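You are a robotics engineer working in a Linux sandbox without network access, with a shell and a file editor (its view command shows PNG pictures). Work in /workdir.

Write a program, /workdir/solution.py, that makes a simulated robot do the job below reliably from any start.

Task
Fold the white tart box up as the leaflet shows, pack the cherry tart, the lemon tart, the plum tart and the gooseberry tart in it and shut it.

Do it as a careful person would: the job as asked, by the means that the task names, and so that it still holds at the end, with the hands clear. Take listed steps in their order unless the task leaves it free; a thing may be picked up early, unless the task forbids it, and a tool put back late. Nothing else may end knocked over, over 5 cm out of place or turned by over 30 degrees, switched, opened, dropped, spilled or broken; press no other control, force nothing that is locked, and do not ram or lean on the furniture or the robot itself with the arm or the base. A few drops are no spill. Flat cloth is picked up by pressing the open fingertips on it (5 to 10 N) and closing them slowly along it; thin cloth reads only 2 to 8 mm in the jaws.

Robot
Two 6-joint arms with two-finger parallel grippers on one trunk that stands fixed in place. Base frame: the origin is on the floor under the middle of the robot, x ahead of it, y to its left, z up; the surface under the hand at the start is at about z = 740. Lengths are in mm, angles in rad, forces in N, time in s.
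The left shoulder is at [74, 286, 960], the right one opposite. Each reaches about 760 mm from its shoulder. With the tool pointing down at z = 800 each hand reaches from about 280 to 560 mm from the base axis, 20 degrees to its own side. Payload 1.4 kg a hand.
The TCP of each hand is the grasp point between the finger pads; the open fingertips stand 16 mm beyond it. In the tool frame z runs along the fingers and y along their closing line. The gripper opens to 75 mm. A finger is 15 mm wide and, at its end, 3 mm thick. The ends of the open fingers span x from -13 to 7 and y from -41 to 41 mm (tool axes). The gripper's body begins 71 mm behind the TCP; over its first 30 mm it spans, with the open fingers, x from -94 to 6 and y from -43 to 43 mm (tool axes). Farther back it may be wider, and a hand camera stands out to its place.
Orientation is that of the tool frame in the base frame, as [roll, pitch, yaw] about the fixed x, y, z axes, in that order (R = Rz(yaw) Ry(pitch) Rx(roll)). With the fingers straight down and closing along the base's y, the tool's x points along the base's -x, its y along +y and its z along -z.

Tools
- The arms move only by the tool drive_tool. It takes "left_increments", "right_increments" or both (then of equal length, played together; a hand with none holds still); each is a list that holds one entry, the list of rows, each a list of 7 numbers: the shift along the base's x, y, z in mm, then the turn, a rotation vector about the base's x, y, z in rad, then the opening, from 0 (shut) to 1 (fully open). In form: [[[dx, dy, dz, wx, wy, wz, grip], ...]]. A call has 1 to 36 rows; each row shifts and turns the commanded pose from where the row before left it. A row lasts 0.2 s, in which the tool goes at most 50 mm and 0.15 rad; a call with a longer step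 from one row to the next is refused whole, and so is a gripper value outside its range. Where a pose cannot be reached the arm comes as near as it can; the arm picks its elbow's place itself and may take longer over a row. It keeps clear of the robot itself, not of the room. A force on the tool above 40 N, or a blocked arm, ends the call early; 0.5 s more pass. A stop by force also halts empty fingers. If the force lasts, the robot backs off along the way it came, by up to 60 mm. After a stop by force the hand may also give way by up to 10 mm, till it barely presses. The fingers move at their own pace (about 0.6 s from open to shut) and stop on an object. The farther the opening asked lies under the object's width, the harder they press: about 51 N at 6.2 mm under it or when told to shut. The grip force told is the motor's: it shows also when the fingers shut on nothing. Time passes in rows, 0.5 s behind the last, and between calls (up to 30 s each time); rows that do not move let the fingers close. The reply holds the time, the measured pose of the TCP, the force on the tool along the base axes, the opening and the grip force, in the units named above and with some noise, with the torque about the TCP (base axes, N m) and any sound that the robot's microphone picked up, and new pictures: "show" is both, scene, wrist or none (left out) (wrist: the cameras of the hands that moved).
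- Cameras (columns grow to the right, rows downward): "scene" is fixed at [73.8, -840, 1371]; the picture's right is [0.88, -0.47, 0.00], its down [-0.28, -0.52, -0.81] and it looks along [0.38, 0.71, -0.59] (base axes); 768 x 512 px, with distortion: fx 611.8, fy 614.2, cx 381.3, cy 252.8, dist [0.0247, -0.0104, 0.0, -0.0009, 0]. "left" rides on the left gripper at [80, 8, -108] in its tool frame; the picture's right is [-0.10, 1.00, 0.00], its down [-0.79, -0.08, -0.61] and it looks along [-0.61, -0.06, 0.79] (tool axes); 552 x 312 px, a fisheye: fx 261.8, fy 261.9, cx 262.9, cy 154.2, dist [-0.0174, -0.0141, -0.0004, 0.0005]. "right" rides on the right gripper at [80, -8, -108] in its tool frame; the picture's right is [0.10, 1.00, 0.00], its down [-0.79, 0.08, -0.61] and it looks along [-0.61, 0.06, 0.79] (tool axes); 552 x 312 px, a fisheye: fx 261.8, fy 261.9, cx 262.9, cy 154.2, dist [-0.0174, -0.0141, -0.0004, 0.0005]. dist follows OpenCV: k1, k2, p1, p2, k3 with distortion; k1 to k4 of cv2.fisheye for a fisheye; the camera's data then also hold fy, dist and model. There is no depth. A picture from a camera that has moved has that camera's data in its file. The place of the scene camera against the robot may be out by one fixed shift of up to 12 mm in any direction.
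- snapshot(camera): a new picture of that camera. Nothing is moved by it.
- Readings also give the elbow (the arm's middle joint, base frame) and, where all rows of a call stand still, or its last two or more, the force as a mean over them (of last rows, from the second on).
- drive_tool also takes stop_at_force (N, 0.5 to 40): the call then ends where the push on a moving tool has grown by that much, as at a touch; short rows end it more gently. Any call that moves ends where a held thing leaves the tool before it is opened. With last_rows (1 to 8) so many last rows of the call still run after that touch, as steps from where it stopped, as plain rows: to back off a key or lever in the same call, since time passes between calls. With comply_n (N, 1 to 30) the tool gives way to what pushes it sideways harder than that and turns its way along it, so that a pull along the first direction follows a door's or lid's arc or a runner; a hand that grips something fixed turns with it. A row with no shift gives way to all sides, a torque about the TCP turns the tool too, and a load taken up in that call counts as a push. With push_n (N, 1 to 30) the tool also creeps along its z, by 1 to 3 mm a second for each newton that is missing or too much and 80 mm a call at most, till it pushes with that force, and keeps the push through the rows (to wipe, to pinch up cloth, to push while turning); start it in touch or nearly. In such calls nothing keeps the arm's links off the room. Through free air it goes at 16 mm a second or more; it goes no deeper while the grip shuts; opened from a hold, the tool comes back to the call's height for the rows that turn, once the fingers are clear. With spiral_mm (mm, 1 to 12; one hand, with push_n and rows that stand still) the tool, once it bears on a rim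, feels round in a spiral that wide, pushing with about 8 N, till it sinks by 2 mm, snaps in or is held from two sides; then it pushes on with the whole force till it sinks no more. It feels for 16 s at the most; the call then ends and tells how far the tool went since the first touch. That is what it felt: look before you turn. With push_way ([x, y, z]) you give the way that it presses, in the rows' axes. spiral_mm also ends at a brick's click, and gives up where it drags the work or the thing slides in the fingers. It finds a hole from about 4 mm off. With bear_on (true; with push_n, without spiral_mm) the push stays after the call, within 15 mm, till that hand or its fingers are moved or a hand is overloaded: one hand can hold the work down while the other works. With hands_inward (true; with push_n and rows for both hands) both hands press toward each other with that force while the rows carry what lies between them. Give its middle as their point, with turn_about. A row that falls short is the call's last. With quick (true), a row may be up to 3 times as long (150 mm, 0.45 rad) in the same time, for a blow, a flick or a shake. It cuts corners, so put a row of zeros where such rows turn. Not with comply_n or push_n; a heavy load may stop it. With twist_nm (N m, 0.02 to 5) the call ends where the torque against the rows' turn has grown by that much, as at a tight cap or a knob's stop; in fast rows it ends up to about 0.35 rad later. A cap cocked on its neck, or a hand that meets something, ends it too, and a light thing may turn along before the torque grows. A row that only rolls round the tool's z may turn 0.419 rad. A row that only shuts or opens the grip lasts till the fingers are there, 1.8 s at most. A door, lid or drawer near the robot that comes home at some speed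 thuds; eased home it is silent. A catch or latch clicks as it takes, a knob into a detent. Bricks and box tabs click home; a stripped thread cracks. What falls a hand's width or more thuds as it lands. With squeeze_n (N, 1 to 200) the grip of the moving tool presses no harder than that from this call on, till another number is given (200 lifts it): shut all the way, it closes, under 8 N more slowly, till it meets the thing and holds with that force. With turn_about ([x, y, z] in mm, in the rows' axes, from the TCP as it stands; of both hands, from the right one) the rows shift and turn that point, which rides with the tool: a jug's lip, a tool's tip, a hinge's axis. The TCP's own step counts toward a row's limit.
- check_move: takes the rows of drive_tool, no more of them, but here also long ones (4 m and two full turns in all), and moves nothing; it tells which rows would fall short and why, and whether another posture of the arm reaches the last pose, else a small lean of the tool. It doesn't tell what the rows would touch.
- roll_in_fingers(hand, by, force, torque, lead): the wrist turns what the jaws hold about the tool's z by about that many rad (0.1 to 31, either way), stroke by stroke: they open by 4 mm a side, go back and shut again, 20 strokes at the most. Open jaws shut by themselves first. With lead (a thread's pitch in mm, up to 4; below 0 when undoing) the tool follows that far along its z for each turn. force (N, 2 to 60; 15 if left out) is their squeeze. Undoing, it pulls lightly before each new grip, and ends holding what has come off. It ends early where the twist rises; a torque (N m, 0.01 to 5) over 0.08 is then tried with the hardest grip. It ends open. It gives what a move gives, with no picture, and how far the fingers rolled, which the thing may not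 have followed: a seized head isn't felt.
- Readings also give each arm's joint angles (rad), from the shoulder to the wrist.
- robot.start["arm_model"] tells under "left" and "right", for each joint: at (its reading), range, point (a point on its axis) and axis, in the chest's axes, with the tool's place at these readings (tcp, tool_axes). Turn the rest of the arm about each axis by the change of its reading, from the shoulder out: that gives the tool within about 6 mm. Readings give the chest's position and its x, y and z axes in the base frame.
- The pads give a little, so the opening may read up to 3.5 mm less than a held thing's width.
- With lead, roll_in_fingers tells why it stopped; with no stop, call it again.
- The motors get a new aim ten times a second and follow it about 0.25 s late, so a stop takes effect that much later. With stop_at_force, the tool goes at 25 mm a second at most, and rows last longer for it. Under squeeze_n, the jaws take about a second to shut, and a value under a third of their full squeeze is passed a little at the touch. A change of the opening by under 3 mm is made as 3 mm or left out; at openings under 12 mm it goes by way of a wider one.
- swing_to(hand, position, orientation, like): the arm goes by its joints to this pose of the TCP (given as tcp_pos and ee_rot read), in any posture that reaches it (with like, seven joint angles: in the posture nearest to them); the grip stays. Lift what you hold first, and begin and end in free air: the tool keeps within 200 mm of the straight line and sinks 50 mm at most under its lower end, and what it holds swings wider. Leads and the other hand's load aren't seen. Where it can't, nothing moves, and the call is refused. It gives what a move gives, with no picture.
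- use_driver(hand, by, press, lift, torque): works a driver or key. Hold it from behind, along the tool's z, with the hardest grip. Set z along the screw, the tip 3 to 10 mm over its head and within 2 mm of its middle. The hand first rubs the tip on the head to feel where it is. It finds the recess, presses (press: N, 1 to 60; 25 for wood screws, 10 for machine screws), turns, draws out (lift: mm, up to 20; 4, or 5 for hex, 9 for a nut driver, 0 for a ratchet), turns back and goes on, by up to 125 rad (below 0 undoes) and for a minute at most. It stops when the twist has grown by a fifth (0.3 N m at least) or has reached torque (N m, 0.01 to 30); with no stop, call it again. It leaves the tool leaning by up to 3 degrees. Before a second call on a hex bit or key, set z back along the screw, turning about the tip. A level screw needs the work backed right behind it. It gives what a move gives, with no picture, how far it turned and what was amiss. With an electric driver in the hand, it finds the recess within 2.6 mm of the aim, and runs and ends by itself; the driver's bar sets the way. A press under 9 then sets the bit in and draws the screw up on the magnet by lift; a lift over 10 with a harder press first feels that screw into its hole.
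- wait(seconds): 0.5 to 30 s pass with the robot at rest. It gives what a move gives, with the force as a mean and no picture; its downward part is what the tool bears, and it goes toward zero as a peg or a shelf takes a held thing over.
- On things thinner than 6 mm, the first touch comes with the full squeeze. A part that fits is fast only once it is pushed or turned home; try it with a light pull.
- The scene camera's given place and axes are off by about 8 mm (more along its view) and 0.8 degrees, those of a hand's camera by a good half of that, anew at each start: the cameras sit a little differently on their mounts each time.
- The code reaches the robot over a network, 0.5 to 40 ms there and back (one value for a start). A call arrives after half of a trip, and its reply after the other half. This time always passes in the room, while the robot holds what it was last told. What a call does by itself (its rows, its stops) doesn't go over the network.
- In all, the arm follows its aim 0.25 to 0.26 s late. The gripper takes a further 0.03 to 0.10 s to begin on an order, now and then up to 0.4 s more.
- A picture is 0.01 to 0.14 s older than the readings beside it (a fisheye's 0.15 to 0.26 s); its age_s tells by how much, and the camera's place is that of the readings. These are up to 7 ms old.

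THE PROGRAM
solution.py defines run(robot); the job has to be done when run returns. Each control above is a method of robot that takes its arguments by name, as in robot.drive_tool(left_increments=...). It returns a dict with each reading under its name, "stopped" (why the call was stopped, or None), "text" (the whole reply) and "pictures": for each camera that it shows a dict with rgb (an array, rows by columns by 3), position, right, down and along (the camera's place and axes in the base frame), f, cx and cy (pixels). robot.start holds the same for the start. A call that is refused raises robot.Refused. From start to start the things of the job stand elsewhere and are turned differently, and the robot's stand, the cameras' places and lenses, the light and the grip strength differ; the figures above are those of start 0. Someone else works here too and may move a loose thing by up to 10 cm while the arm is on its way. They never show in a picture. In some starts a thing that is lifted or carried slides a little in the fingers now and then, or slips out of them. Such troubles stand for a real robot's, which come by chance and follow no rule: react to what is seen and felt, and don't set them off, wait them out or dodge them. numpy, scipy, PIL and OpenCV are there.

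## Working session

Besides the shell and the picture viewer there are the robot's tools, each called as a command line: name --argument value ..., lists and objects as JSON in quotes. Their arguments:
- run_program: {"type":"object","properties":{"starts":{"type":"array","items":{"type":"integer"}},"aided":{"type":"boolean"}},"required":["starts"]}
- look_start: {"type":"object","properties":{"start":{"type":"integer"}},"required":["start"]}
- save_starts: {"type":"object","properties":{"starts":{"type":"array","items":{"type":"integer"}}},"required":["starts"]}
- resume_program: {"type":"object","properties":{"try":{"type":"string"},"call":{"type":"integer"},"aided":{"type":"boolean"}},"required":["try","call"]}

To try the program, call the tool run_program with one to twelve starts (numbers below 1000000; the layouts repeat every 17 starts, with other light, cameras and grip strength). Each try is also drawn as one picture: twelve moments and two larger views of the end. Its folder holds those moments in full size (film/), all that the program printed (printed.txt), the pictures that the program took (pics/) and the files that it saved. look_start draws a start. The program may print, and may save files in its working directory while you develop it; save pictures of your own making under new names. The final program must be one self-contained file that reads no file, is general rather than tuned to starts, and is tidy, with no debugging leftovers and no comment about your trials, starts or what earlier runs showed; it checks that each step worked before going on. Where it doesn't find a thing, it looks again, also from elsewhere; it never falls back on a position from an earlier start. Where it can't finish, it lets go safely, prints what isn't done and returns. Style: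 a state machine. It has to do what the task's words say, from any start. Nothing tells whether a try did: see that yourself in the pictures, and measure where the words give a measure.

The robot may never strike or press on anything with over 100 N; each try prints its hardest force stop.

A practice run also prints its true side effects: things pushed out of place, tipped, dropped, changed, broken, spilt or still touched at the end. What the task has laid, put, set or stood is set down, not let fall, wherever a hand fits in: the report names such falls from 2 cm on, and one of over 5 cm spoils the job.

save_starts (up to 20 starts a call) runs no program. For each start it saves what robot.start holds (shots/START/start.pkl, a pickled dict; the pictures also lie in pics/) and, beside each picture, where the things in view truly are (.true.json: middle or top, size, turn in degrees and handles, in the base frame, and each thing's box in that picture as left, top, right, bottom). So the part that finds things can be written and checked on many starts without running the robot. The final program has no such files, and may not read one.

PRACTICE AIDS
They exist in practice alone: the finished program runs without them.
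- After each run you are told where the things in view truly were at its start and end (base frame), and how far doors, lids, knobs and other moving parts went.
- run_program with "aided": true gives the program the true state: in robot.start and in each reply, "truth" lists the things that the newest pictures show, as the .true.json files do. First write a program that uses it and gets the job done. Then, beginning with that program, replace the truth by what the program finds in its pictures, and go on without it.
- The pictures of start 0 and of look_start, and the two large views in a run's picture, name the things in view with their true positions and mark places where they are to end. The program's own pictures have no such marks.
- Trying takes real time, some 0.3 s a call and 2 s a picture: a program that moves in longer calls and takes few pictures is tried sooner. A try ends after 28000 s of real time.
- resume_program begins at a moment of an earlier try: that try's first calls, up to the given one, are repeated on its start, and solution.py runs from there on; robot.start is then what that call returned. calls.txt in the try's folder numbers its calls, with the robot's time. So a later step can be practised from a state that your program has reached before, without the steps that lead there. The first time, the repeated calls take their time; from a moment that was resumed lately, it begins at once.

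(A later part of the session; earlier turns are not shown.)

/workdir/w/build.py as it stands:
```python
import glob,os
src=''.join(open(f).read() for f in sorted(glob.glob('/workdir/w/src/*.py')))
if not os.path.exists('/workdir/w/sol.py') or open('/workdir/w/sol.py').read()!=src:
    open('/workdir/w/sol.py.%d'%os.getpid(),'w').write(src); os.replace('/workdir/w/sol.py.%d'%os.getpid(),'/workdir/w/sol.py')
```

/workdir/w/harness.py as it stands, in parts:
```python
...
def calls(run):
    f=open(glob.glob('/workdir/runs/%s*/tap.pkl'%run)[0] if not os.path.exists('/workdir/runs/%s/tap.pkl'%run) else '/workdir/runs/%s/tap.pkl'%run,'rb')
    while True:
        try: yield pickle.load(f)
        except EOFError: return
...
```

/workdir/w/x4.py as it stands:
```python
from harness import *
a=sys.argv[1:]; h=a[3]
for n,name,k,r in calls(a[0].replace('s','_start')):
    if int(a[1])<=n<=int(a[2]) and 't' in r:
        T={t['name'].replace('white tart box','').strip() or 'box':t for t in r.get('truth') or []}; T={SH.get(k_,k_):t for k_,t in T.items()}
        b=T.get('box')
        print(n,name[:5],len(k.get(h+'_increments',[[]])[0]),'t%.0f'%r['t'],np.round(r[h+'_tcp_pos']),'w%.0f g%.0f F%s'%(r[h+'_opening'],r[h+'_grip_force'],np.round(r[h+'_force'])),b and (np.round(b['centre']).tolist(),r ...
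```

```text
truly, parts that move: white tart box right back ear turns from 90 (shut) to 0 (open) degrees: 0 at the start, -0.6 to 151.4 on the way, 90 at the end; white tart box right lid wing turns from 90 (shut) to 0 (open) degrees: 0 at the start, 0 to 152.3 on the way, 85.2 at the end; white tart box right front ear turns from 90 (shut) to 0 (open) degrees: -0 at the start, -0.6 to 152.2 on the way, 89.6 at the end; white tart box right side turns from 90 (shut) to 0 (open) degrees: -0 at the start, -0 to 134.5 on the way, 89.1 at the end; white tart box inner wall turns from 90 (shut) to 0 (open) degrees: -0 at the start, -0 to 144.6 on the way, 90.6 at the end; white tart box wall top turns from 90 (shut) to 0 (open) degrees: -0 at the start, -0.1 to 90.2 on the way, 88.6 at the end; white tart box front wall turns from 90 (shut) to 0 (open) degrees: -0 at the start, -0.2 to 90.6 on the way, 89.4 at the end; white tart box back wall turns from 90 (shut) to 0 (open) degrees: -0 at the start, -1.1 to 43.8 on the way, 43.8 at the end
Stopped: could not find the tarts. Not done: pack the tarts, shut the lid, press the lid home.

start 27: the program ran to its end; ended at 2023 s after 1049 calls; force stops 1, the hardest at 40 N; side effects: none; picture: runs/093_start27/film.png
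truly, at the start (base frame, mm): white tart box middle [470.0, -90.0, 741.0], turned -160.0 degrees; cherry tart middle [412.0, 238.0, 750.0], turned 17.0 degrees; white tart box inside top [470.0, -92.0, 743.0], turned -160.0 degrees; lemon tart middle [570.0, 330.0, 750.0], turned -44.0 degrees; plum tart middle [409.0, -449.0, 750.0], turned -56.0 degrees; gooseberry tart middle [722.0, -441.0, 750.0], turned -77.0 degrees; white tart box right back ear middle [407.0, -232.0, 741.0], turned to 0.0 degrees (shut 90.0, open 0.0); white tart box right side middle [369.0, -127.0, 741.0], turned to 0.0 degrees (shut 90.0, open 0.0); white tart box right front ear middle [331.0, -21.0, 741.0], turned to -0.0 degrees (shut 90.0, open 0.0); white tart box right lid wing middle [454.0, -332.0, 741.0], turned to 0.0 degrees (shut 90.0, open 0.0); white tart box inner wall middle [412.0, 69.0, 741.0], turned to -0.0 degrees (shut 90.0, open 0.0); white tart box wall top middle [422.0, 43.0, 741.0], turned to -0.0 degrees (shut 90.0, open 0.0); white tart box front wall middle [431.0, 16.0, 741.0], turned to -0.0 degrees (shut 90.0, open 0.0); white tart box back wall middle [508.0, -196.0, 741.0], turned to -0.0 degrees (shut 90.0, open 0.0); white tart box lid middle [544.0, -296.0, 741.0], turned to 0.0 degrees (shut 90.0, open 0.0); white tart box left front ear middle [532.0, 52.0, 741.0], turned to -0.0 degrees (shut 90.0, open 0.0)
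truly, at the end (base frame, mm): white tart box middle [424.0, -30.0, 741.0], turned 177.0 degrees; white tart box right back ear middle [367.0, -111.0, 767.0], turned to 89.5 degrees (shut 90.0, open 0.0); white tart box back wall middle [420.0, -118.0, 767.0], turned to 87.5 degrees (shut 90.0, open 0.0); white tart box wall top middle [429.0, 53.0, 793.0], turned to 84.9 degrees (shut 90.0, open 0.0); white tart box front wall middle [429.0, 56.0, 767.0], turned to 89.5 degrees (shut 90.0, open 0.0); white tart box inner wall middle [429.0, 49.0, 768.0], turned to 94.3 degrees (shut 90.0, open 0.0); white tart box lid flap middle [429.0, 45.0, 772.0], turned to 87.3 degrees (shut 90.0, open 0.0); white tart box right lid wing middle [347.0, -30.0, 773.0], turned to 87.8 degrees (shut 90.0, open 0.0); white tart box lid middle [424.0, -37.0, 793.0], turned to 92.4 degrees (shut 90.0, open 0.0); white tart box right side middle [343.0, -26.0, 767.0], turned to 89.2 degrees (shut 90.0, open 0.0)
truly, parts that move: white tart box right back ear turns from 90 (shut) to 0 (open) degrees: 0 at the start, -0.7 to 151.9 on the way, 89.5 at the end; white tart box right side turns from 90 (shut) to 0 (open) degrees: 0 at the start, 0 to 133.8 on the way, 89.2 at the end; white tart box right front ear turns from 90 (shut) to 0 (open) degrees: -0 at the start, -0 to 151.5 on the way, 89.6 at the end; white tart box right lid wing turns from 90 (shut) to 0 (open) degrees: 0 at the start, 0 to 147.7 on the way, 87.8 at the end; white tart box inner wall turns from 90 (shut) to 0 (open) degrees: -0 at the start, -0 to 136 on the way, 94.3 at the end; white tart box wall top turns from 90 (shut) to 0 (open) degrees: -0 at the start, -0.1 to 86.9 on the way, 84.9 at the end;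 white tart box front wall turns from 90 (shut) to 0 (open) degrees: -0 at the start, -0 to 90.9 on the way, 89.5 at the end; white tart box back wall turns from 90 (shut) to 0 (open) degrees: -0 at the start, -1.9 to 90.5 on the way, 87.5 at the end
The box is folded, packed and shut.

start 45: the program ran to its end; ended at 762 s after 375 calls; force stops 1, the hardest at 40 N; side effects: gk carton on the floor; picture: runs/093_start45/film.png
truly, at the start (base frame, mm): white tart box middle [456.0, 37.0, 741.0], turned -177.0 degrees; cherry tart middle [392.0, 442.0, 750.0], turned 79.0 degrees; white tart box inside top [456.0, 35.0, 743.0], turned -177.0 degrees; lemon tart middle [623.0, 300.0, 750.0], turned -90.0 degrees; plum tart middle [535.0, -403.0, 750.0], turned -133.0 degrees; gooseberry tart middle [393.0, -406.0, 750.0], turned 123.0 degrees; white tart box right front ear middle [343.0, 144.0, 741.0], turned to -0.0 degrees (shut 90.0, open 0.0); white tart box right back ear middle [355.0, -80.0, 741.0], turned to 0.0 degrees (shut 90.0, open 0.0); white tart box right side middle [349.0, 31.0, 741.0], turned to 0.0 degrees (shut 90.0, open 0.0); white tart box right lid wing middle [372.0, -191.0, 741.0], turned to 0.0 degrees (shut 90.0, open 0.0); white tart box front wall middle [450.0, 149.0, 741.0], turned to -0.0 degrees (shut 90.0, open 0.0); white tart box wall top middle [449.0, 178.0, 741.0], turned to -0.0 degrees (shut 90.0, open 0.0); white tart box inner wall middle [447.0, 206.0, 741.0], turned to -0.0 degrees (shut 90.0, open 0.0); white tart box back wall middle [462.0, -75.0, 741.0], turned to -0.0 degrees (shut 90.0, open 0.0); white tart box lid middle [468.0, -182.0, 741.0], turned to 0.0 degrees (shut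 90.0, open 0.0); white tart box lid flap middle [474.0, -284.0, 741.0], turned to 0.0 degrees (shut 90.0, open 0.0)
truly, at the end (base frame, mm): white tart box middle [334.0, 330.0, 4.0], turned -160.0 degrees; cherry tart middle [392.0, 442.0, 750.0], turned 79.0 degrees; white tart box inside top [334.0, 328.0, 5.0], turned -160.0 degrees; lemon tart middle [623.0, 300.0, 750.0], turned -90.0 degrees; plum tart middle [535.0, -403.0, 750.0], turned -133.0 degrees; gooseberry tart middle [393.0, -406.0, 750.0], turned 123.0 degrees
truly, parts that move: white tart box right front ear turns from 90 (shut) to 0 (open) degrees: -0 at the start, -0 to 152.5 on the way, 111.3 at the end; white tart box right back ear turns from 90 (shut) to 0 (open) degrees: 0 at the start, 0 to 151.6 on the way, 90.6 at the end; white tart box right side turns from 90 (shut) to 0 (open) degrees: 0 at the start, 0 to 133.7 on the way, 70.6 at the end; white tart box right lid wing turns from 90 (shut) to 0 (open) degrees: 0 at the start, 0 to 0 on the way, 0 at the end; white tart box front wall turns from 90 (shut) to 0 (open) degrees: -0 at the start, -0.5 to 0.4 on the way, 0.1 at the end; white tart box wall top turns from 90 (shut) to 0 (open) degrees: -0 at the start, -0.1 to 0.1 on the way, -0.1 at the end; white tart box inner wall turns from 90 (shut) to 0 (open) degrees: -0 at the start, -0 to 0.2 on the way, 0 at the end; white tart box back wall turns from 90 (shut) to 0 (open) degrees: -0 at the start, -0.8 to 0.7 on the way, 0.1 at the end
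Stopped: the carton is not to be seen. Not done: fold in the near front ear, crease the inner wall, raise the front wall, lock the front wall, fold the far wing, fold the near wing, fold the flap, crease the back wall, raise the lid, pack the tarts, shut the lid, press the lid home.

start 24: the program ran to its end; ended at 1816 s after 878 calls; force stops 0; side effects: gk tart2 broken; picture: runs/093_start24/film.png
truly, at the start (base frame, mm): white tart box middle [479.0, 126.0, 741.0], turned -168.0 degrees; cherry tart middle [382.0, 394.0, 750.0], turned 69.0 degrees; white tart box inside top [479.0, 124.0, 743.0], turned -168.0 degrees; lemon tart middle [607.0, 351.0, 750.0], turned 92.0 degrees; plum tart middle [403.0, -309.0, 750.0], turned 112.0 degrees; gooseberry tart middle [490.0, -374.0, 750.0], turned 157.0 degrees; white tart box right front ear middle [352.0, 215.0, 741.0], turned to -0.0 degrees (shut 90.0, open 0.0); white tart box right side middle [374.0, 104.0, 741.0], turned to -0.0 degrees (shut 90.0, open 0.0); white tart box right lid wing middle [429.0, -112.0, 741.0], turned to 0.0 degrees (shut 90.0, open 0.0); white tart box front wall middle [457.0, 236.0, 741.0], turned to -0.0 degrees (shut 90.0, open 0.0); white tart box wall top middle [451.0, 264.0, 741.0], turned to -0.0 degrees (shut 90.0, open 0.0); white tart box right back ear middle [397.0, -5.0, 741.0], turned to 0.0 degrees (shut 90.0, open 0.0); white tart box inner wall middle [445.0, 292.0, 741.0], turned to -0.0 degrees (shut 90.0, open 0.0); white tart box lid middle [523.0, -89.0, 741.0], turned to 0.0 degrees (shut 90.0, open 0.0); white tart box back wall middle [502.0, 16.0, 741.0], turned to -0.0 degrees (shut 90.0, open 0.0); white tart box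 left front ear middle [561.0, 257.0, 741.0], turned to -0.0 degrees (shut 90.0, open 0.0)
truly, at the end (base frame, mm): white tart box middle [384.0, 1.0, 741.0], turned -173.0 degrees; white tart box wall top middle [374.0, 84.0, 793.0], turned to 88.8 degrees (shut 90.0, open 0.0); white tart box right back ear middle [342.0, -88.0, 767.0], turned to 89.4 degrees (shut 90.0, open 0.0); white tart box front wall middle [374.0, 87.0, 767.0], turned to 89.4 degrees (shut 90.0, open 0.0); white tart box back wall middle [395.0, -86.0, 767.0], turned to 87.5 degrees (shut 90.0, open 0.0); white tart box inner wall middle [375.0, 80.0, 767.0], turned to 90.4 degrees (shut 90.0, open 0.0); white tart box lid flap middle [375.0, 76.0, 769.0], turned to 86.5 degrees (shut 90.0, open 0.0); white tart box right lid wing middle [308.0, -12.0, 772.0], turned to 87.9 degrees (shut 90.0, open 0.0); white tart box right side middle [303.0, -9.0, 767.0], turned to 89.4 degrees (shut 90.0, open 0.0); white tart box lid middle [385.0, -6.0, 791.0], turned to 93.2 degrees (shut 90.0, open 0.0)
truly, parts that move: white tart box right front ear turns from 90 (shut) to 0 (open) degrees: -0 at the start, -0 to 152.4 on the way, 89.6 at the end; white tart box right side turns from 90 (shut) to 0 (open) degrees: -0 at the start, -0 to 133.7 on the way, 89.4 at the end; white tart box right lid wing turns from 90 (shut) to 0 (open) degrees: 0 at the start, 0 to 142.3 on the way, 87.9 at the end; white tart box front wall turns from 90 (shut) to 0 (open) degrees: -0 at the start, -0.7 to 91.4 on the way, 89.4 at the end; white tart box wall top turns from 90 (shut) to 0 (open) degrees: -0 at the start, -0.1 to 90.6 on the way, 88.8 at the end; white tart box right back ear turns from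 90 (shut) to 0 (open) degrees: 0 at the start, 0 to 151.8 on the way, 89.4 at the end; white tart box inner wall turns from 90 (shut) to 0 (open) degrees: -0 at the start, -0 to 139.1 on the way, 90.4 at the end; white tart box lid turns from 90 (shut) to 0 (open) degrees: 0 at the start, -8.3 to 93.2 on the way, 93.2 at the end
The box is folded, packed and shut.

start 22: the program ran to its end; ended at 1178 s after 571 calls; force stops 0; side effects: none; picture: runs/093_start22/film.png
truly, at the start (base frame, mm): white tart box middle [480.0, -38.0, 741.0], turned -174.0 degrees; cherry tart middle [453.0, 383.0, 750.0], turned -130.0 degrees; white tart box inside top [480.0, -40.0, 743.0], turned -174.0 degrees; lemon tart middle [583.0, 246.0, 750.0], turned 121.0 degrees; plum tart middle [340.0, -350.0, 750.0], turned 123.0 degrees; gooseberry tart middle [588.0, -476.0, 750.0], turned -50.0 degrees; white tart box right front ear middle [362.0, 63.0, 741.0], turned to -0.0 degrees (shut 90.0, open 0.0); white tart box wall top middle [466.0, 102.0, 741.0], turned to -0.0 degrees (shut 90.0, open 0.0); white tart box inner wall middle [463.0, 131.0, 741.0], turned to -0.0 degrees (shut 90.0, open 0.0); white tart box front wall middle [469.0, 74.0, 741.0], turned to -0.0 degrees (shut 90.0, open 0.0); white tart box right side middle [373.0, -49.0, 741.0], turned to -0.0 degrees (shut 90.0, open 0.0); white tart box right back ear middle [384.0, -160.0, 741.0], turned to 0.0 degrees (shut 90.0, open 0.0); white tart box right lid wing middle [405.0, -269.0, 741.0], turned to 0.0 degrees (shut 90.0, open 0.0); white tart box left front ear middle [576.0, 84.0, 741.0], turned to -0.0 degrees (shut 90.0, open 0.0); white tart box back wall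 middle [491.0, -150.0, 741.0], turned to -0.0 degrees (shut 90.0, open 0.0); white tart box lid middle [501.0, -256.0, 741.0], turned to 0.0 degrees (shut 90.0, open 0.0)
truly, at the end (base frame, mm): white tart box middle [386.0, 0.0, 742.0], turned 178.0 degrees; cherry tart middle [453.0, 383.0, 750.0], turned -130.0 degrees; white tart box inside top [386.0, -2.0, 743.0], turned 178.0 degrees; lemon tart middle [583.0, 246.0, 750.0], turned 121.0 degrees; plum tart middle [380.0, -451.0, 750.0], turned 109.0 degrees; gooseberry tart middle [588.0, -476.0, 750.0], turned -50.0 degrees; white tart box lid flap middle [377.0, -322.0, 742.0], turned to -0.0 degrees (shut 90.0, open 0.0); white tart box right lid wing middle [283.0, -220.0, 742.0], turned to 0.1 degrees (shut 90.0, open 0.0); white tart box lid middle [380.0, -219.0, 742.0], turned to 0.0 degrees (shut 90.0, open 0.0); white tart box inner wall middle [390.0, 148.0, 768.0], turned to 75.8 degrees (shut 90.0, open 0.0); white tart box right front ear middle [298.0, 115.0, 765.0], turned to -1.4 degrees (shut 90.0, open 0.0); white tart box wall top middle [390.0, 141.0, 743.0], turned to 3.7 degrees (shut 90.0, open 0.0); white tart box left lid wing middle [477.0, -225.0, 742.0], turned to 0.6 degrees (shut 90.0, open 0.0); white tart box right back ear middle [293.0, -109.0, 765.0], turned to -0.2 degrees (shut 90.0, open 0.0); white tart box front wall middle [389.0, 112.0, 742.0], turned to 0.9 degrees (shut 90.0, open 0.0); white tart box back wall middle [383.0, -112.0, 741.0], turned to -0.0 degrees (shut 90.0, open 0.0)
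truly, parts that move: white tart box right front ear turns from 90 (shut) to 0 (open) degrees: -0 at the start, -4.8 to -0 on the way, -1.4 at the end; white tart box wall top turns from 90 (shut) to 0 (open) degrees: -0 at the start, -0 to 14.8 on the way, 3.7 at the end; white tart box inner wall turns from 90 (shut) to 0 (open) degrees: -0 at the start, -0 to 144.6 on the way, 75.8 at the end; white tart box front wall turns from 90 (shut) to 0 (open) degrees: -0 at the start, -4 to 5.4 on the way, 0.9 at the end; white tart box right side turns from 90 (shut) to 0 (open) degrees: -0 at the start, -0 to 134.2 on the way, 69.9 at the end; white tart box right back ear turns from 90 (shut) to 0 (open) degrees: 0 at the start, -5.3 to 0.5 on the way, -0.2 at the end; white tart box right lid wing turns from 90 (shut) to 0 (open) degrees: 0 at the start, 0 to 0.1 on the way, 0.1 at the end; white tart box left front ear turns from 90 (shut) to 0 (open) degrees: -0 at the start, -2.2 to 151.2 on the way, 90.3 at the end
Stopped: could not raise the front wall. Not done: raise the front wall, lock the front wall, fold the far wing, fold the near wing, fold the flap, crease the back wall, raise the lid, pack the tarts, shut the lid, press the lid home.

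start 34: the program ran to its end; ended at 1669 s after 791 calls; force stops 0; side effects: none; picture: runs/093_start34/film.png
truly, at the start (base frame, mm): white tart box middle [400.0, -35.0, 741.0], turned 166.0 degrees; cherry tart middle [277.0, 249.0, 750.0], turned 91.0 degrees; white tart box inside top [400.0, -37.0, 743.0], turned 166.0 degrees; lemon tart middle [389.0, 315.0, 750.0], turned 48.0 degrees; plum tart middle [322.0, -435.0, 750.0], turned 148.0 degrees; gooseberry tart middle [442.0, -520.0, 750.0], turned 14.0 degrees; white tart box right front ear middle [322.0, 99.0, 741.0], turned to -0.0 degrees (shut 90.0, open 0.0); white tart box lid middle [349.0, -248.0, 741.0], turned to 0.0 degrees (shut 90.0, open 0.0); white tart box right lid wing middle [254.0, -229.0, 741.0], turned to 0.0 degrees (shut 90.0, open 0.0); white tart box lid flap middle [325.0, -348.0, 741.0], turned to 0.0 degrees (shut 90.0, open 0.0); white tart box front wall middle [426.0, 74.0, 741.0], turned to -0.0 degrees (shut 90.0, open 0.0); white tart box wall top middle [433.0, 102.0, 741.0], turned to -0.0 degrees (shut 90.0, open 0.0); white tart box right side middle [296.0, -10.0, 741.0], turned to -0.0 degrees (shut 90.0, open 0.0); white tart box inner wall middle [440.0, 130.0, 741.0], turned to -0.0 degrees (shut 90.0, open 0.0); white tart box left lid wing middle [442.0, -274.0, 741.0], turned to 0.0 degrees (shut 90.0, open 0.0); white tart box back wall middle [374.0, -144.0, 741.0], turned to -0.0 degrees (shut 90.0, open 0.0)
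truly, at the end (base frame, mm): white tart box middle [376.0, 1.0, 741.0], turned 178.0 degrees; white tart box wall top middle [379.0, 85.0, 793.0], turned to 86.8 degrees (shut 90.0, open 0.0); white tart box front wall middle [379.0, 88.0, 767.0], turned to 89.4 degrees (shut 90.0, open 0.0); white tart box inner wall middle [379.0, 81.0, 768.0], turned to 92.4 degrees (shut 90.0, open 0.0); white tart box lid flap middle [378.0, 76.0, 770.0], turned to 86.9 degrees (shut 90.0, open 0.0); white tart box right back ear middle [321.0, -81.0, 767.0], turned to 89.5 degrees (shut 90.0, open 0.0); white tart box back wall middle [374.0, -87.0, 767.0], turned to 87.5 degrees (shut 90.0, open 0.0); white tart box right side middle [295.0, 3.0, 767.0], turned to 89.3 degrees (shut 90.0, open 0.0); white tart box right lid wing middle [299.0, -1.0, 772.0], turned to 88.4 degrees (shut 90.0, open 0.0); white tart box lid middle [376.0, -6.0, 792.0], turned to 92.8 degrees (shut 90.0, open 0.0)
truly, parts that move: white tart box right front ear turns from 90 (shut) to 0 (open) degrees: -0 at the start, -0.9 to 152.4 on the way, 89.6 at the end; white tart box lid turns from 90 (shut) to 0 (open) degrees: 0 at the start, -6.2 to 92.8 on the way, 92.8 at the end; white tart box right lid wing turns from 90 (shut) to 0 (open) degrees: 0 at the start, 0 to 154.3 on the way, 88.4 at the end; white tart box lid flap turns from 90 (shut) to 0 (open) degrees: 0 at the start, 0 to 111.3 on the way, 86.9 at the end; white tart box front wall turns from 90 (shut) to 0 (open) degrees: -0 at the start, -0.5 to 90.6 on the way, 89.4 at the end; white tart box wall top turns from 90 (shut) to 0 (open) degrees: -0 at the start, -0.1 to 88.8 on the way, 86.8 at the end; white tart box right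 side turns from 90 (shut) to 0 (open) degrees: -0 at the start, -0 to 134.7 on the way, 89.3 at the end; white tart box inner wall turns from 90 (shut) to 0 (open) degrees: -0 at the start, -0 to 140 on the way, 92.4 at the end
The box is folded, packed and shut.

start 53: the program ran to its end; ended at 1767 s after 878 calls; force stops 0; side effects: none; picture: runs/093_start53/film.png
truly, at the start (base frame, mm): white tart box middle [396.0, 153.0, 741.0], turned -174.0 degrees; cherry tart middle [507.0, 485.0, 750.0], turned 120.0 degrees; white tart box inside top [396.0, 152.0, 743.0], turned -174.0 degrees; lemon tart middle [518.0, 394.0, 750.0], turned -88.0 degrees; plum tart middle [448.0, -249.0, 750.0], turned -151.0 degrees; gooseberry tart middle [342.0, -296.0, 750.0], turned -133.0 degrees; white tart box right front ear middle [278.0, 254.0, 741.0], turned to -0.0 degrees (shut 90.0, open 0.0); white tart box front wall middle [384.0, 265.0, 741.0], turned to -0.0 degrees (shut 90.0, open 0.0); white tart box wall top middle [382.0, 294.0, 741.0], turned to -0.0 degrees (shut 90.0, open 0.0); white tart box right side middle [289.0, 142.0, 741.0], turned to -0.0 degrees (shut 90.0, open 0.0); white tart box inner wall middle [379.0, 322.0, 741.0], turned to -0.0 degrees (shut 90.0, open 0.0); white tart box right back ear middle [301.0, 31.0, 741.0], turned to 0.0 degrees (shut 90.0, open 0.0); white tart box right lid wing middle [322.0, -78.0, 741.0], turned to 0.0 degrees (shut 90.0, open 0.0); white tart box left front ear middle [491.0, 276.0, 741.0], turned to -0.0 degrees (shut 90.0, open 0.0); white tart box lid middle [418.0, -65.0, 741.0], turned to 0.0 degrees (shut 90.0, open 0.0); white tart box back wall middle [407.0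, 42.0, 741.0], turned to -0.0 degrees (shut 90.0, open 0.0)
truly, at the end (base frame, mm): white tart box middle [376.0, 12.0, 741.0], turned 177.0 degrees; white tart box wall top middle [380.0, 95.0, 793.0], turned to 88.1 degrees (shut 90.0, open 0.0); white tart box front wall middle [380.0, 98.0, 767.0], turned to 89.4 degrees (shut 90.0, open 0.0); white tart box inner wall middle [380.0, 91.0, 768.0], turned to 91.1 degrees (shut 90.0, open 0.0); white tart box lid flap middle [379.0, 87.0, 773.0], turned to 87.6 degrees (shut 90.0, open 0.0); white tart box right back ear middle [319.0, -69.0, 767.0], turned to 89.4 degrees (shut 90.0, open 0.0); white tart box back wall middle [372.0, -76.0, 767.0], turned to 87.5 degrees (shut 90.0, open 0.0); white tart box right side middle [294.0, 15.0, 767.0], turned to 89.2 degrees (shut 90.0, open 0.0); white tart box right lid wing middle [298.0, 12.0, 774.0], turned to 87.8 degrees (shut 90.0, open 0.0); white tart box lid middle [375.0, 4.0, 793.0], turned to 91.9 degrees (shut 90.0, open 0.0)
truly, parts that move: white tart box right front ear turns from 90 (shut) to 0 (open) degrees: -0 at the start, -0 to 152.4 on the way, 89.6 at the end; white tart box front wall turns from 90 (shut) to 0 (open) degrees: -0 at the start, -2 to 90.6 on the way, 89.4 at the end; white tart box wall top turns from 90 (shut) to 0 (open) degrees: -0 at the start, -0.1 to 89.5 on the way, 88.1 at the end; white tart box right side turns from 90 (shut) to 0 (open) degrees: -0 at the start, -0 to 130.4 on the way, 89.2 at the end; white tart box inner wall turns from 90 (shut) to 0 (open) degrees: -0 at the start, -0 to 143.1 on the way, 91.1 at the end; white tart box right back ear turns from 90 (shut) to 0 (open) degrees: 0 at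 the start, 0 to 151.9 on the way, 89.4 at the end; white tart box right lid wing turns from 90 (shut) to 0 (open) degrees: 0 at the start, -0.2 to 143.6 on the way, 87.8 at the end; white tart box left front ear turns from 90 (shut) to 0 (open) degrees: -0 at the start, -0 to 151.2 on the way, 89.6 at the end
The box is folded, packed and shut.
```

```bash
cd /workdir/w; python lg.py 093 | grep -v '^   \[' | cut -c1-260; echo; sed -n 8,40p ../runs/093_start21/log.txt | cut -c1-150
```

```text
093_start20 find S1*4 MOVE*2 FS*4 NS*2 ear*4 in*5 MOVE fr lock FW*4 NW*4 fl*6 ba lid pack*4 shut press*2 minq 0.56
    [('C', '(-32 -38 z12)'), ('L', '(36 25 z12)'), ('P', '(34 -39 z12)'), ('G', '(-37 24 z12)')]
    The box is folded, packed and shut.
093_start21 find S1*19 minq 0.53
     the inner wall, raise the front wall, lock the front wall, fold the far wing, fold the near wing, fold the flap, crease the back wall, raise the lid, pack the tarts, shut the lid, press the lid home.
093_start22 find S1*7 MOVE*2 REFIND FS*5 NS*3 ear*4 in*4 MOVE REFIND fr*2 REFIND fr*2 REFIND fr REFIND fr REFIND fr minq 0.48
   ... 50 more
    Stopped: could not raise the front wall. 
093_start24 find S1*6 MOVE TARTS MOVE*2 FS*5 NS*2 ear*4 in*5 fr lock FW*4 NW*5 fl*5 ba lid pack*4 shut REFIND shut press*2 minq 0.41
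   ... 28 more
    [('C', '(-31 -38 z12)'), ('L', '(34 25 z12)'), ('P', '(35 -33 z12)'), ('G', '(-31 22 z12)')]
    The box is folded, packed and shut.
093_start27 find S1*5 MOVE FS*8 MOVE NS*2 ear*2 MOVE REFIND MOVE ear*3 in*5 MOVE REFIND MOVE in*2 fr REFIND fr lock FW*6 NW MOVE NW*4 fl*7 ba lid pack*6 shut press*2 minq 0.52
   ... 22 more
    [('C', '(33 25 z12)'), ('L', '(-30 -40 z12)'), ('P', '(-35 27 z12)'), ('G', '(33 -39 z12)')]
    The box is folded, packed and shut.
093_start28 find S1*5 MOVE FS*6 NS*2 ear*4 in*5 fr lock FW*5 NW*3 fl*3 ba lid pack*3 REFIND PUT pack shut REFIND shut*2 press minq 0.35
   ... 15 more
    [('C', '(35 28 z12)'), ('L', '(31 -37 z12)'), ('P', '(-36 30 z12)'), ('G', '(-32 -38 z12)')]
    The box is folded, packed and shut.
093_start29 find S1*6 MOVE*3 FS*5 NS ear*4 in*5 MOVE REFIND MOVE fr lock FW*5 NW*4 fl*5 ba lid REFIND lid pack*4 TARTS*10 minq 0.48
   ... 39 more
    [('L', '(-32 25 z12)'), ('P', '(35 -36 z12)'), ('G', '(-36 -41 z12)')]
    Stopped: could not find the tarts. 
093_start31 find S1*5 MOVE*2 FS*5 NS*3 ear*4 in*6 MOVE fr REFIND fr lock FW*5 NW*4 fl*5 ba lid pack*4 REFIND PUT pack shut MOVE REFIND MOVE REFIND MOVE REFIND MOVE REFIND MOVE REFIND MOVE REFIND MOVE REFIND MOVE REFIND MOVE REFIND MOVE REFIND MOVE REFIND MOVE 
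   ... 148 more
    [('C', '(-33 -42 z12)'), ('L', '(-36 29 z12)'), ('P', '(38 21 z12)'), ('G', '(30 -31 z12)')]
    Stopped: could not bring the carton within reach. 
093_start34 find S1*4 MOVE FS*5 NS ear*4 in*5 fr REFIND fr lock FW*4 NW*5 fl*5 ba lid pack*4 shut press*2 minq 0.53
   ... 1 more
    [('C', '(-32 -38 z12)'), ('L', '(28 25 z12)'), ('P', '(33 -38 z12)'), ('G', '(-34 25 z12)')]
    The box is folded, packed and shut.
093_start44 find S1*5 MOVE FS*5 NS*4 ear*4 in*5 fr lock FW*4 NW*4 fl*4 ba lid pack*5 shut REFIND shut press*2 minq 0.41
   ... 4 more
    [('C', '(30 19 z12)'), ('L', '(-34 25 z12)'), ('P', '(-35 -42 z12)'), ('G', '(33 -38 z12)')]
    The box is folded, packed and shut.
093_start45 find S1*4 MOVE FS*6 NS*2 ear*4 MOVE REFIND ear*2 REFIND minq 0.54
   ... 15 more
    Stopped: the carton is not to be seen. 
093_start53 find S1*3 REFIND S1*2 MOVE*3 FS*5 NS*2 ear*4 in*5 MOVE fr lock FW*5 NW*4 fl*6 ba lid pack*5 shut press*2 minq 0.49
   ... 22 more
    [('C', '(30 26 z12)'), ('L', '(-30 26 z12)'), ('P', '(34 -38 z12)'), ('G', '(-32 -39 z12)')]
    The box is folded, packed and shut.

    #51 find_tarts  c(395 472)d(+11 -4) p(408 -265)d(+2 -9) g(348 -345)d(-2 -8) l(710 370)d(+9 -9)
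#51 t74 raise a side
    goal [380.   5. 740.] edge 278.0 in way ['plum', 'gooseberry']
    room 20 near side(left,30,0,5,38)
    #55 l q0.77 (512 154 y-10) d(+9 -9 -0.8)
#63 t99 raise a side
    room 28 near side(left,0,180,20,22)
    #67 l q0.62 (511 154 y-10) d(+8 -8 -0.7) NS=11/10
#75 t122 raise a side
    #77 l q0.62 (511 154 y-10) d(+9 -8 -0.7) NS=17/18
#85 t136 raise a side
    #87 l q0.65 (511 154 y-10) d(+9 -8 -0.6)
#95 t151 raise a side
    #97 l q0.61 (511 154 y-10) d(+9 -8 -0.6) NS=23/23
#105 t166 raise a side
    #107 l q0.61 (512 154 y-10) d(+8 -8 -0.6) NS=24/27
#114 t181 raise a side
    #116 l q0.59 (512 154 y-10) d(+8 -8 -0.5)
#124 t196 raise a side
    #126 l q0.60 (512 154 y-10) d(+8 -8 -0.5)
#134 t211 raise a side
    #136 l q0.60 (512 154 y-10) d(+8 -8 -0.4) NS=28/29
#142 t224 raise a side
    room 28 near side(left,-30,180,20,22)
    #144 l q0.62 (513 154 y-10) d(+8 -8 -0.4)
#152 t240 raise a side
    #154 l q0.66 (513 154 y-10) d(+8 -8 -0.3)
#162 t255 raise a side
    #164 l q0.69 (513 154 y-9) d(+9 -9 -1.3) NS=31/32
#172 t270 raise a side
    room 27 near side(left,30,180,20,22)
    #176 l q0.53 (513 154 y-9) d(+10 -8 -1.0) NS=19/22
#184 t289 raise a side
```

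```bash
cd /workdir/w; r=../runs; echo == 22; awk '/fold in the near back ear/,/crease the inner/' $r/093_start22/log.txt | cut -c1-170 | head -24; grep -m1 -A14 'bring the carton' <(awk '/crease the inner/,0' $r/093_start22/log.txt) | cut -c1-170; echo == 45; awk '/fold in the far back ear/,0' $r/093_start45/log.txt | cut -c1-170 | head -50; grep goal $r/093_start*/log.txt | cut -c12-90
```

```text
== 22
#290 t586 fold in the near back ear
    room 37 (left,170,0,5,-28,12) near back ear(right,1,26,78,0)
    #297 l q0.78 (378 -15 y-1) d(+1 +10 +2.1) in=0/3 NS=64/96!
    #307 r q0.58 (378 -15 y-1) d(-0 +10 +2.1) NS=64/95!
    #316 r q0.57 (378 -15 y-1) d(-2 +8 +2.2) NS=64/95! NBE=-1/92!
#316 t650 fold in the near front ear
    room 26 (right,-230,70,5,15,12) near front ear(left,-1,26,78,0)
    #323 r q0.70 (378 -15 y-1) d(-1 +8 +2.1) NS=64/95! NBE=-1/92!
    #333 l q0.73 (378 -15 y-1) d(-0 +8 +2.1) NS=64/93! NBE=-1/92!
    #343 l q0.56 (378 -15 y-1) d(-1 +10 +2.2) ri=-0/-3 NS=64/93! NFE=-1/91!
#343 t718 crease the inner wall
#383 t857 bring the carton within reach
    room 40 (far side,left,15,180,30)
    #387 l q0.51 (398 -26 y7) d(-2 +13 +2.2) in=86/81 NS=64/89! NFE=-1/90! NBE=-1/92!
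    #398 l FAIL0.39 (379 -7 y-2) d(+1 +12 +2.0) in=86/81 NS=64/89! NFE=-1/90! NBE=-1/92!
    #398 l FAIL0.38 (379 -7 y-2) d(-9 +12 +6.0) in=86/81 NS=64/89! NFE=-1/90! NBE=-1/92!
    UPSET in look < move_carton < advance
#399 t877 find the carton again
    #404 l q0.72 (379 -7 y-2) d(+1 +13 +2.6) in=86/81 NFE=-1/90!
    #404 r q0.78 (379 -7 y-2) d(+0 +11 +2.6) NFE=-1/90!
#407 t889 raise the front wall
    room 23 (right,-30,35,20,28,15) (inner,left,0,5,0,62)
    #411 r q0.81 (379 -7 y-2) d(+0 +11 +2.5) NS=64/91! NFE=-1/90! NBE=-1/92!
    #421 l q0.48 (379 -6 y-2) d(-0 +10 +2.5) NS=64/91! NFE=-1/90! NBE=-1/93!
    #437 l q0.41/0.53/0.53 (382 -5 y-2) d(-9 +15 +3.9) fr=0/4 in=84/86 NS=65/89! NFE=-1/90!
#437 t951 raise the front wall
== 45
#191 t373 fold in the far back ear
    room 40 (left,170,0,5,0,12) far back ear(right,1,26,87,0)
    #198 l q0.77 (395 -15 y1) d(+7 +4 +0.3)
    #208 r q0.57 (395 -15 y1) d(+11 +8 +0.8)
    #218 r q0.83 (395 -15 y1) d(+10 +9 +0.8) FBE=91/92
#218 t442 fold in the far front ear
    room 40 (right,-230,70,5,0,12) far front ear(left,-1,26,87,0)
    #225 r q0.74 (395 -15 y1) d(+11 +7 +0.9)
    #235 l q0.61 (395 -15 y1) d(+10 +7 +1.0)
    #245 l q0.75 (395 -15 y1) d(+11 +10 +1.1) FFE=90/90
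#245 t509 fold in the near back ear
    room 33 (left,170,35,5,-15,12) near back ear(right,1,26,78,0)
    #252 l q0.77 (395 -15 y1) d(+11 +8 +1.2) FS=82/83
    #262 r q0.72 (395 -15 y1) d(+11 +8 +1.2)
    #272 r q0.78 (395 -16 y1) d(+6 +6 +1.2) NBE=91/93
#272 t576 fold in the near front ear
    room 22 (right,-230,70,5,15,12) near front ear(left,-1,26,78,0)
    #279 r q0.72 (395 -16 y1) d(+7 +5 +1.1)
    #289 l FAIL0.03 (314 -17 y19) d(+89 +6 -16.9)
    #289 l q0.70 (314 -17 y19) d(+10 +4 +1.3)
    UPSET in look < fold_ear < advance
#291 t607 bring the carton within reach
    room 32 (far side,left,15,180,30)
    #298 l q0.54 (314 -17 y19) d(+9 +4 +1.0)
    #308 l FAIL0.47 (398 -4 y-1) d(+10 +9 +1.0)
    #308 l FAIL0.46 (398 -4 y-1) d(+0 -1 +5.0)
    UPSET in look < move_carton < advance
#309 t635 find the carton again
    #314 l q0.80 (398 -4 y-1) d(+8 +9 +0.7)
    #314 r q0.83 (398 -4 y-1) d(+7 +7 +0.6) in=0/4
#317 t648 fold in the near front ear
    room 31 (right,-230,35,5,0,12) near front ear(left,-1,26,78,0)
    #321 r q0.77 (398 -4 y-1) d(+7 +7 +0.7)
    #331 l q0.76 (398 -4 y-1) d(+8 +6 +0.7)
    #337 >> stopped in row 5 (right hand): the force on the tool passed its limit at 40 N (the readings are from after the stop); the commanded pose is now the measured o
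    #340 l q0.78 (394 -3 y-1 tilt1) d(+8 +7 +1.0) ri=-0/-3 NFE=138/-1!
#340 t704 fold in the near front ear
    room 32 (right,-230,35,5,0,12) near front ear(left,-1,26,78,0)
    #342 >>  heard: thud, thud
    #345 r FAIL0.02 (335 328 y20) d(+67 -324 -20.0)
    #345 r FAIL0.04 (335 328 y20) d(+87 -364 -36.0)
    UPSET in look < team_up < __enter__ < fold_ear
#346 t716 find the carton again
    #351 l FAIL0.07 (335 328 y20) d(-73 -464 -24.0)
    #351 r FAIL0.18 (335 328 y20) d(-73 -464 -24.0)
    #356 l FAIL0.07 (335 328 y20) d(-73 -224 -36.0)
    #356 r FAIL0.25 (335 328 y20) d(-73 -224 -36.0)
    #361 l FAIL0.10 (335 328 y20) d(-73 -464 -16.0)
    #361 r FAIL0.21 (335 328 y20) d(-73 -464 -16.0)
END #372 t755 (335 328 y20) d(+67 -324 -20.0) ri=?/-3 in=?/4 NS=?/79 NBE=?/92 FS=?/82 FFE=?/90 FBE=?/91
_start20/log.txt:    goal [380.   5. 740.] edge 212.0 in way ['gooseberry']
_start21/log.txt:    goal [380.   5. 740.] edge 278.0 in way ['plum', 'gooseber
_start22/log.txt:    goal [380.   5. 740.] edge 260.0 in way ['plum']
_start24/log.txt:    goal [380.   5. 740.] edge 266.0 in way ['plum']
_start27/log.txt:    goal [408. -25. 740.] edge 320.0 in way []
_start28/log.txt:    goal [414.   5. 740.] edge 326.0 in way []
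_start29/log.txt:    goal [380.   5. 740.] edge 266.0 in way ['plum', 'gooseber
_start31/log.txt:    goal [380.   5. 740.] edge 212.0 in way ['plum']
_start34/log.txt:    goal [380.   5. 740.] edge 176.0 in way []
_start44/log.txt:    goal [384. -10. 740.] edge 296.0 in way []
_start45/log.txt:    goal [408.   5. 740.] edge 320.0 in way []
_start53/log.txt:    goal [380.   5. 740.] edge 212.0 in way ['plum', 'gooseber
```

```bash
cd /workdir/w; r=../runs; echo == 22; awk '/raise the near side/,/fold in the far back/' $r/093_start22/log.txt | cut -c1-170 | head -14; awk '/fold in the far back/,/fold in the near back/' $r/093_start22/log.txt | cut -c1-150| grep '  #'; echo == 45; python x4.py 093s45 331 344 left near_front_ear near_side | cut -c1-200;  python x4.py 093s45 331 344 right | cut -c1-70; python - <<'E'
from harness import *
for n,name,k,r in calls('093_start45'):
    if 334<=n<=339 and name=='drive_tool': print(n,list(k),[l for l in r['text'].split('\n') if 'stop' in l or 'lean' in l or 'touch' in l])
E
```

```text
== 22
#215 t360 raise the near side
    room 30 near side(right,-60,0,20,38)
    #222 r q0.75 (372 -16 y-1) d(-2 +12 +1.7)
#231 t417 raise the near side
    #233 r q0.69 (373 -16 y-1) d(+0 +11 +1.3) NS=77/78
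#242 t458 raise the near side
    #244 r q0.72 (378 -15 y-1) d(-4 +12 +1.7) NS=64/97!
#244 t458 fold in the far back ear
    #251 l q0.77 (378 -15 y-1) d(-3 +10 +1.6) NS=64/97!
    #258 r q0.52 (378 -15 y-1) d(-2 +10 +1.7) NS=64/96!
    #266 r q0.83 (378 -15 y-1) d(-1 +10 +1.9) FBE=90/91
    #273 r q0.74 (378 -15 y-1) d(-2 +8 +2.2) NS=64/96!
    #283 l q0.59 (378 -15 y-1) d(-1 +9 +2.0)
    #290 l q0.80 (378 -15 y-1) d(+0 +12 +2.0) FS=78/79 FFE=90/91
== 45
332 drive 2 t669 [307. 107. 825.] w36 g0 F[0. 1. 1.] ([398.0, -2.0, 742.0], 179, 0) NFE=0 NS=78  
333 drive 1 t670 [306. 107. 795.] w36 g0 F[-0.  0.  1.] ([398.0, -2.0, 742.0], 179, 0) NFE=0 NS=78  
334 drive 1 t670 [304. 108. 794.] w36 g0 F[ 0. -0.  0.] ([398.0, -2.0, 742.0], 179, 0) NFE=0 NS=78  
335 drive 34 t678 [318.  59. 799.] w2 g31 F[ 1. -2.  2.] ([397.0, -3.0, 742.0], 179, 0) NFE=152 NS=79  
336 wait 0 t698 [318.  59. 799.] w2 g31 F[1. 0. 0.] ([397.0, -3.0, 742.0], 179, 0) NFE=152 NS=79  
337 drive 21 t700 [322.  64. 802.] w2 g59 F[-0. -1.  0.] ([394.0, -1.0, 743.0], 179, 1) NFE=138 NS=80  stopped in row 5 (right hand): the force on the tool passed 
338 drive 0 t701 [322.  64. 802.] w2 g58 F[ 0. -2.  2.] ([394.0, -1.0, 743.0], 179, 1) NFE=138 NS=80  
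339 drive 0 t704 [321.  64. 802.] w2 g59 F[-1. -0.  0.] ([394.0, -1.0, 743.0], 179, 1) NFE=138 NS=80  
341 drive 3 t706 [323.  63. 862.] w2 g59 F[ 0. -0. -1.] ([352.0, -27.0, 779.0], 154, 9) NFE=111 NS=71  
342 drive 29 t713 [289. 392. 975.] w74 g0 F[ 0. -0.  1.] ([334.0, 330.0, 4.0], -160, 0)  thud, thud 
343 drive 2 t714 [289. 392. 974.] w74 g0 F[ 0.  0. -0.] ([334.0, 330.0, 4.0], -160, 0)   
344 drive 0 t715 [289. 392. 974.] w74 g0 F[ 1. -0. -1.] ([334.0, 330.0, 4.0], -160, 0)   
332 drive 0 t669 [ 390. -237.  759.] w0 g46 F[-0.  2. 13.] ([398.0, -2
333 drive 0 t670 [ 390. -237.  759.] w0 g45 F[-1.  1. 13.] ([398.0, -2
334 drive 0 t670 [ 390. -237.  759.] w0 g46 F[ 0. -1. 14.] ([398.0, -2
335 drive 0 t678 [ 390. -237.  759.] w0 g45 F[-0.  1. 13.] ([397.0, -3
336 wait 0 t698 [ 390. -237.  759.] w0 g46 F[-0. -0. 14.] ([397.0, -3.
337 drive 0 t700 [ 389. -236.  760.] w0 g0 F[1. 1. 0.] ([394.0, -1.0, 
338 drive 5 t701 [ 390. -236.  758.] w0 g0 F[-1.  1. 15.] ([394.0, -1.
339 drive 11 t704 [ 392. -234.  831.] w0 g0 F[-1.  0.  0.] ([394.0, -1
341 drive 0 t706 [ 392. -234.  831.] w0 g0 F[ 0. -0.  0.] ([352.0, -27
342 drive 0 t713 [ 393. -233.  832.] w0 g0 F[ 0. -0.  0.] ([334.0, 330
343 drive 0 t714 [ 392. -234.  832.] w0 g0 F[-0. -1.  0.] ([334.0, 330
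344 drive 2 t715 [ 391. -233.  832.] w0 g0 F[ 1. -0.  0.] ([334.0, 330
334 ['left_increments', 'show'] ['stops so far: 4']
335 ['left_increments', 'show', 'squeeze_n'] ['stops so far: 4']
337 ['left_increments', 'show', 'squeeze_n'] ['stops so far: 5, the hardest at 40 N', 'stopped in row 5 (right hand): the force on the tool passed its limit at 40 N (the readings are from after the stop); the commanded pose is now the measured one']
338 ['right_increments', 'show'] ['stops so far: 5, the hardest at 40 N']
339 ['right_increments', 'show', 'squeeze_n'] ['stops so far: 5, the hardest at 40 N']
```

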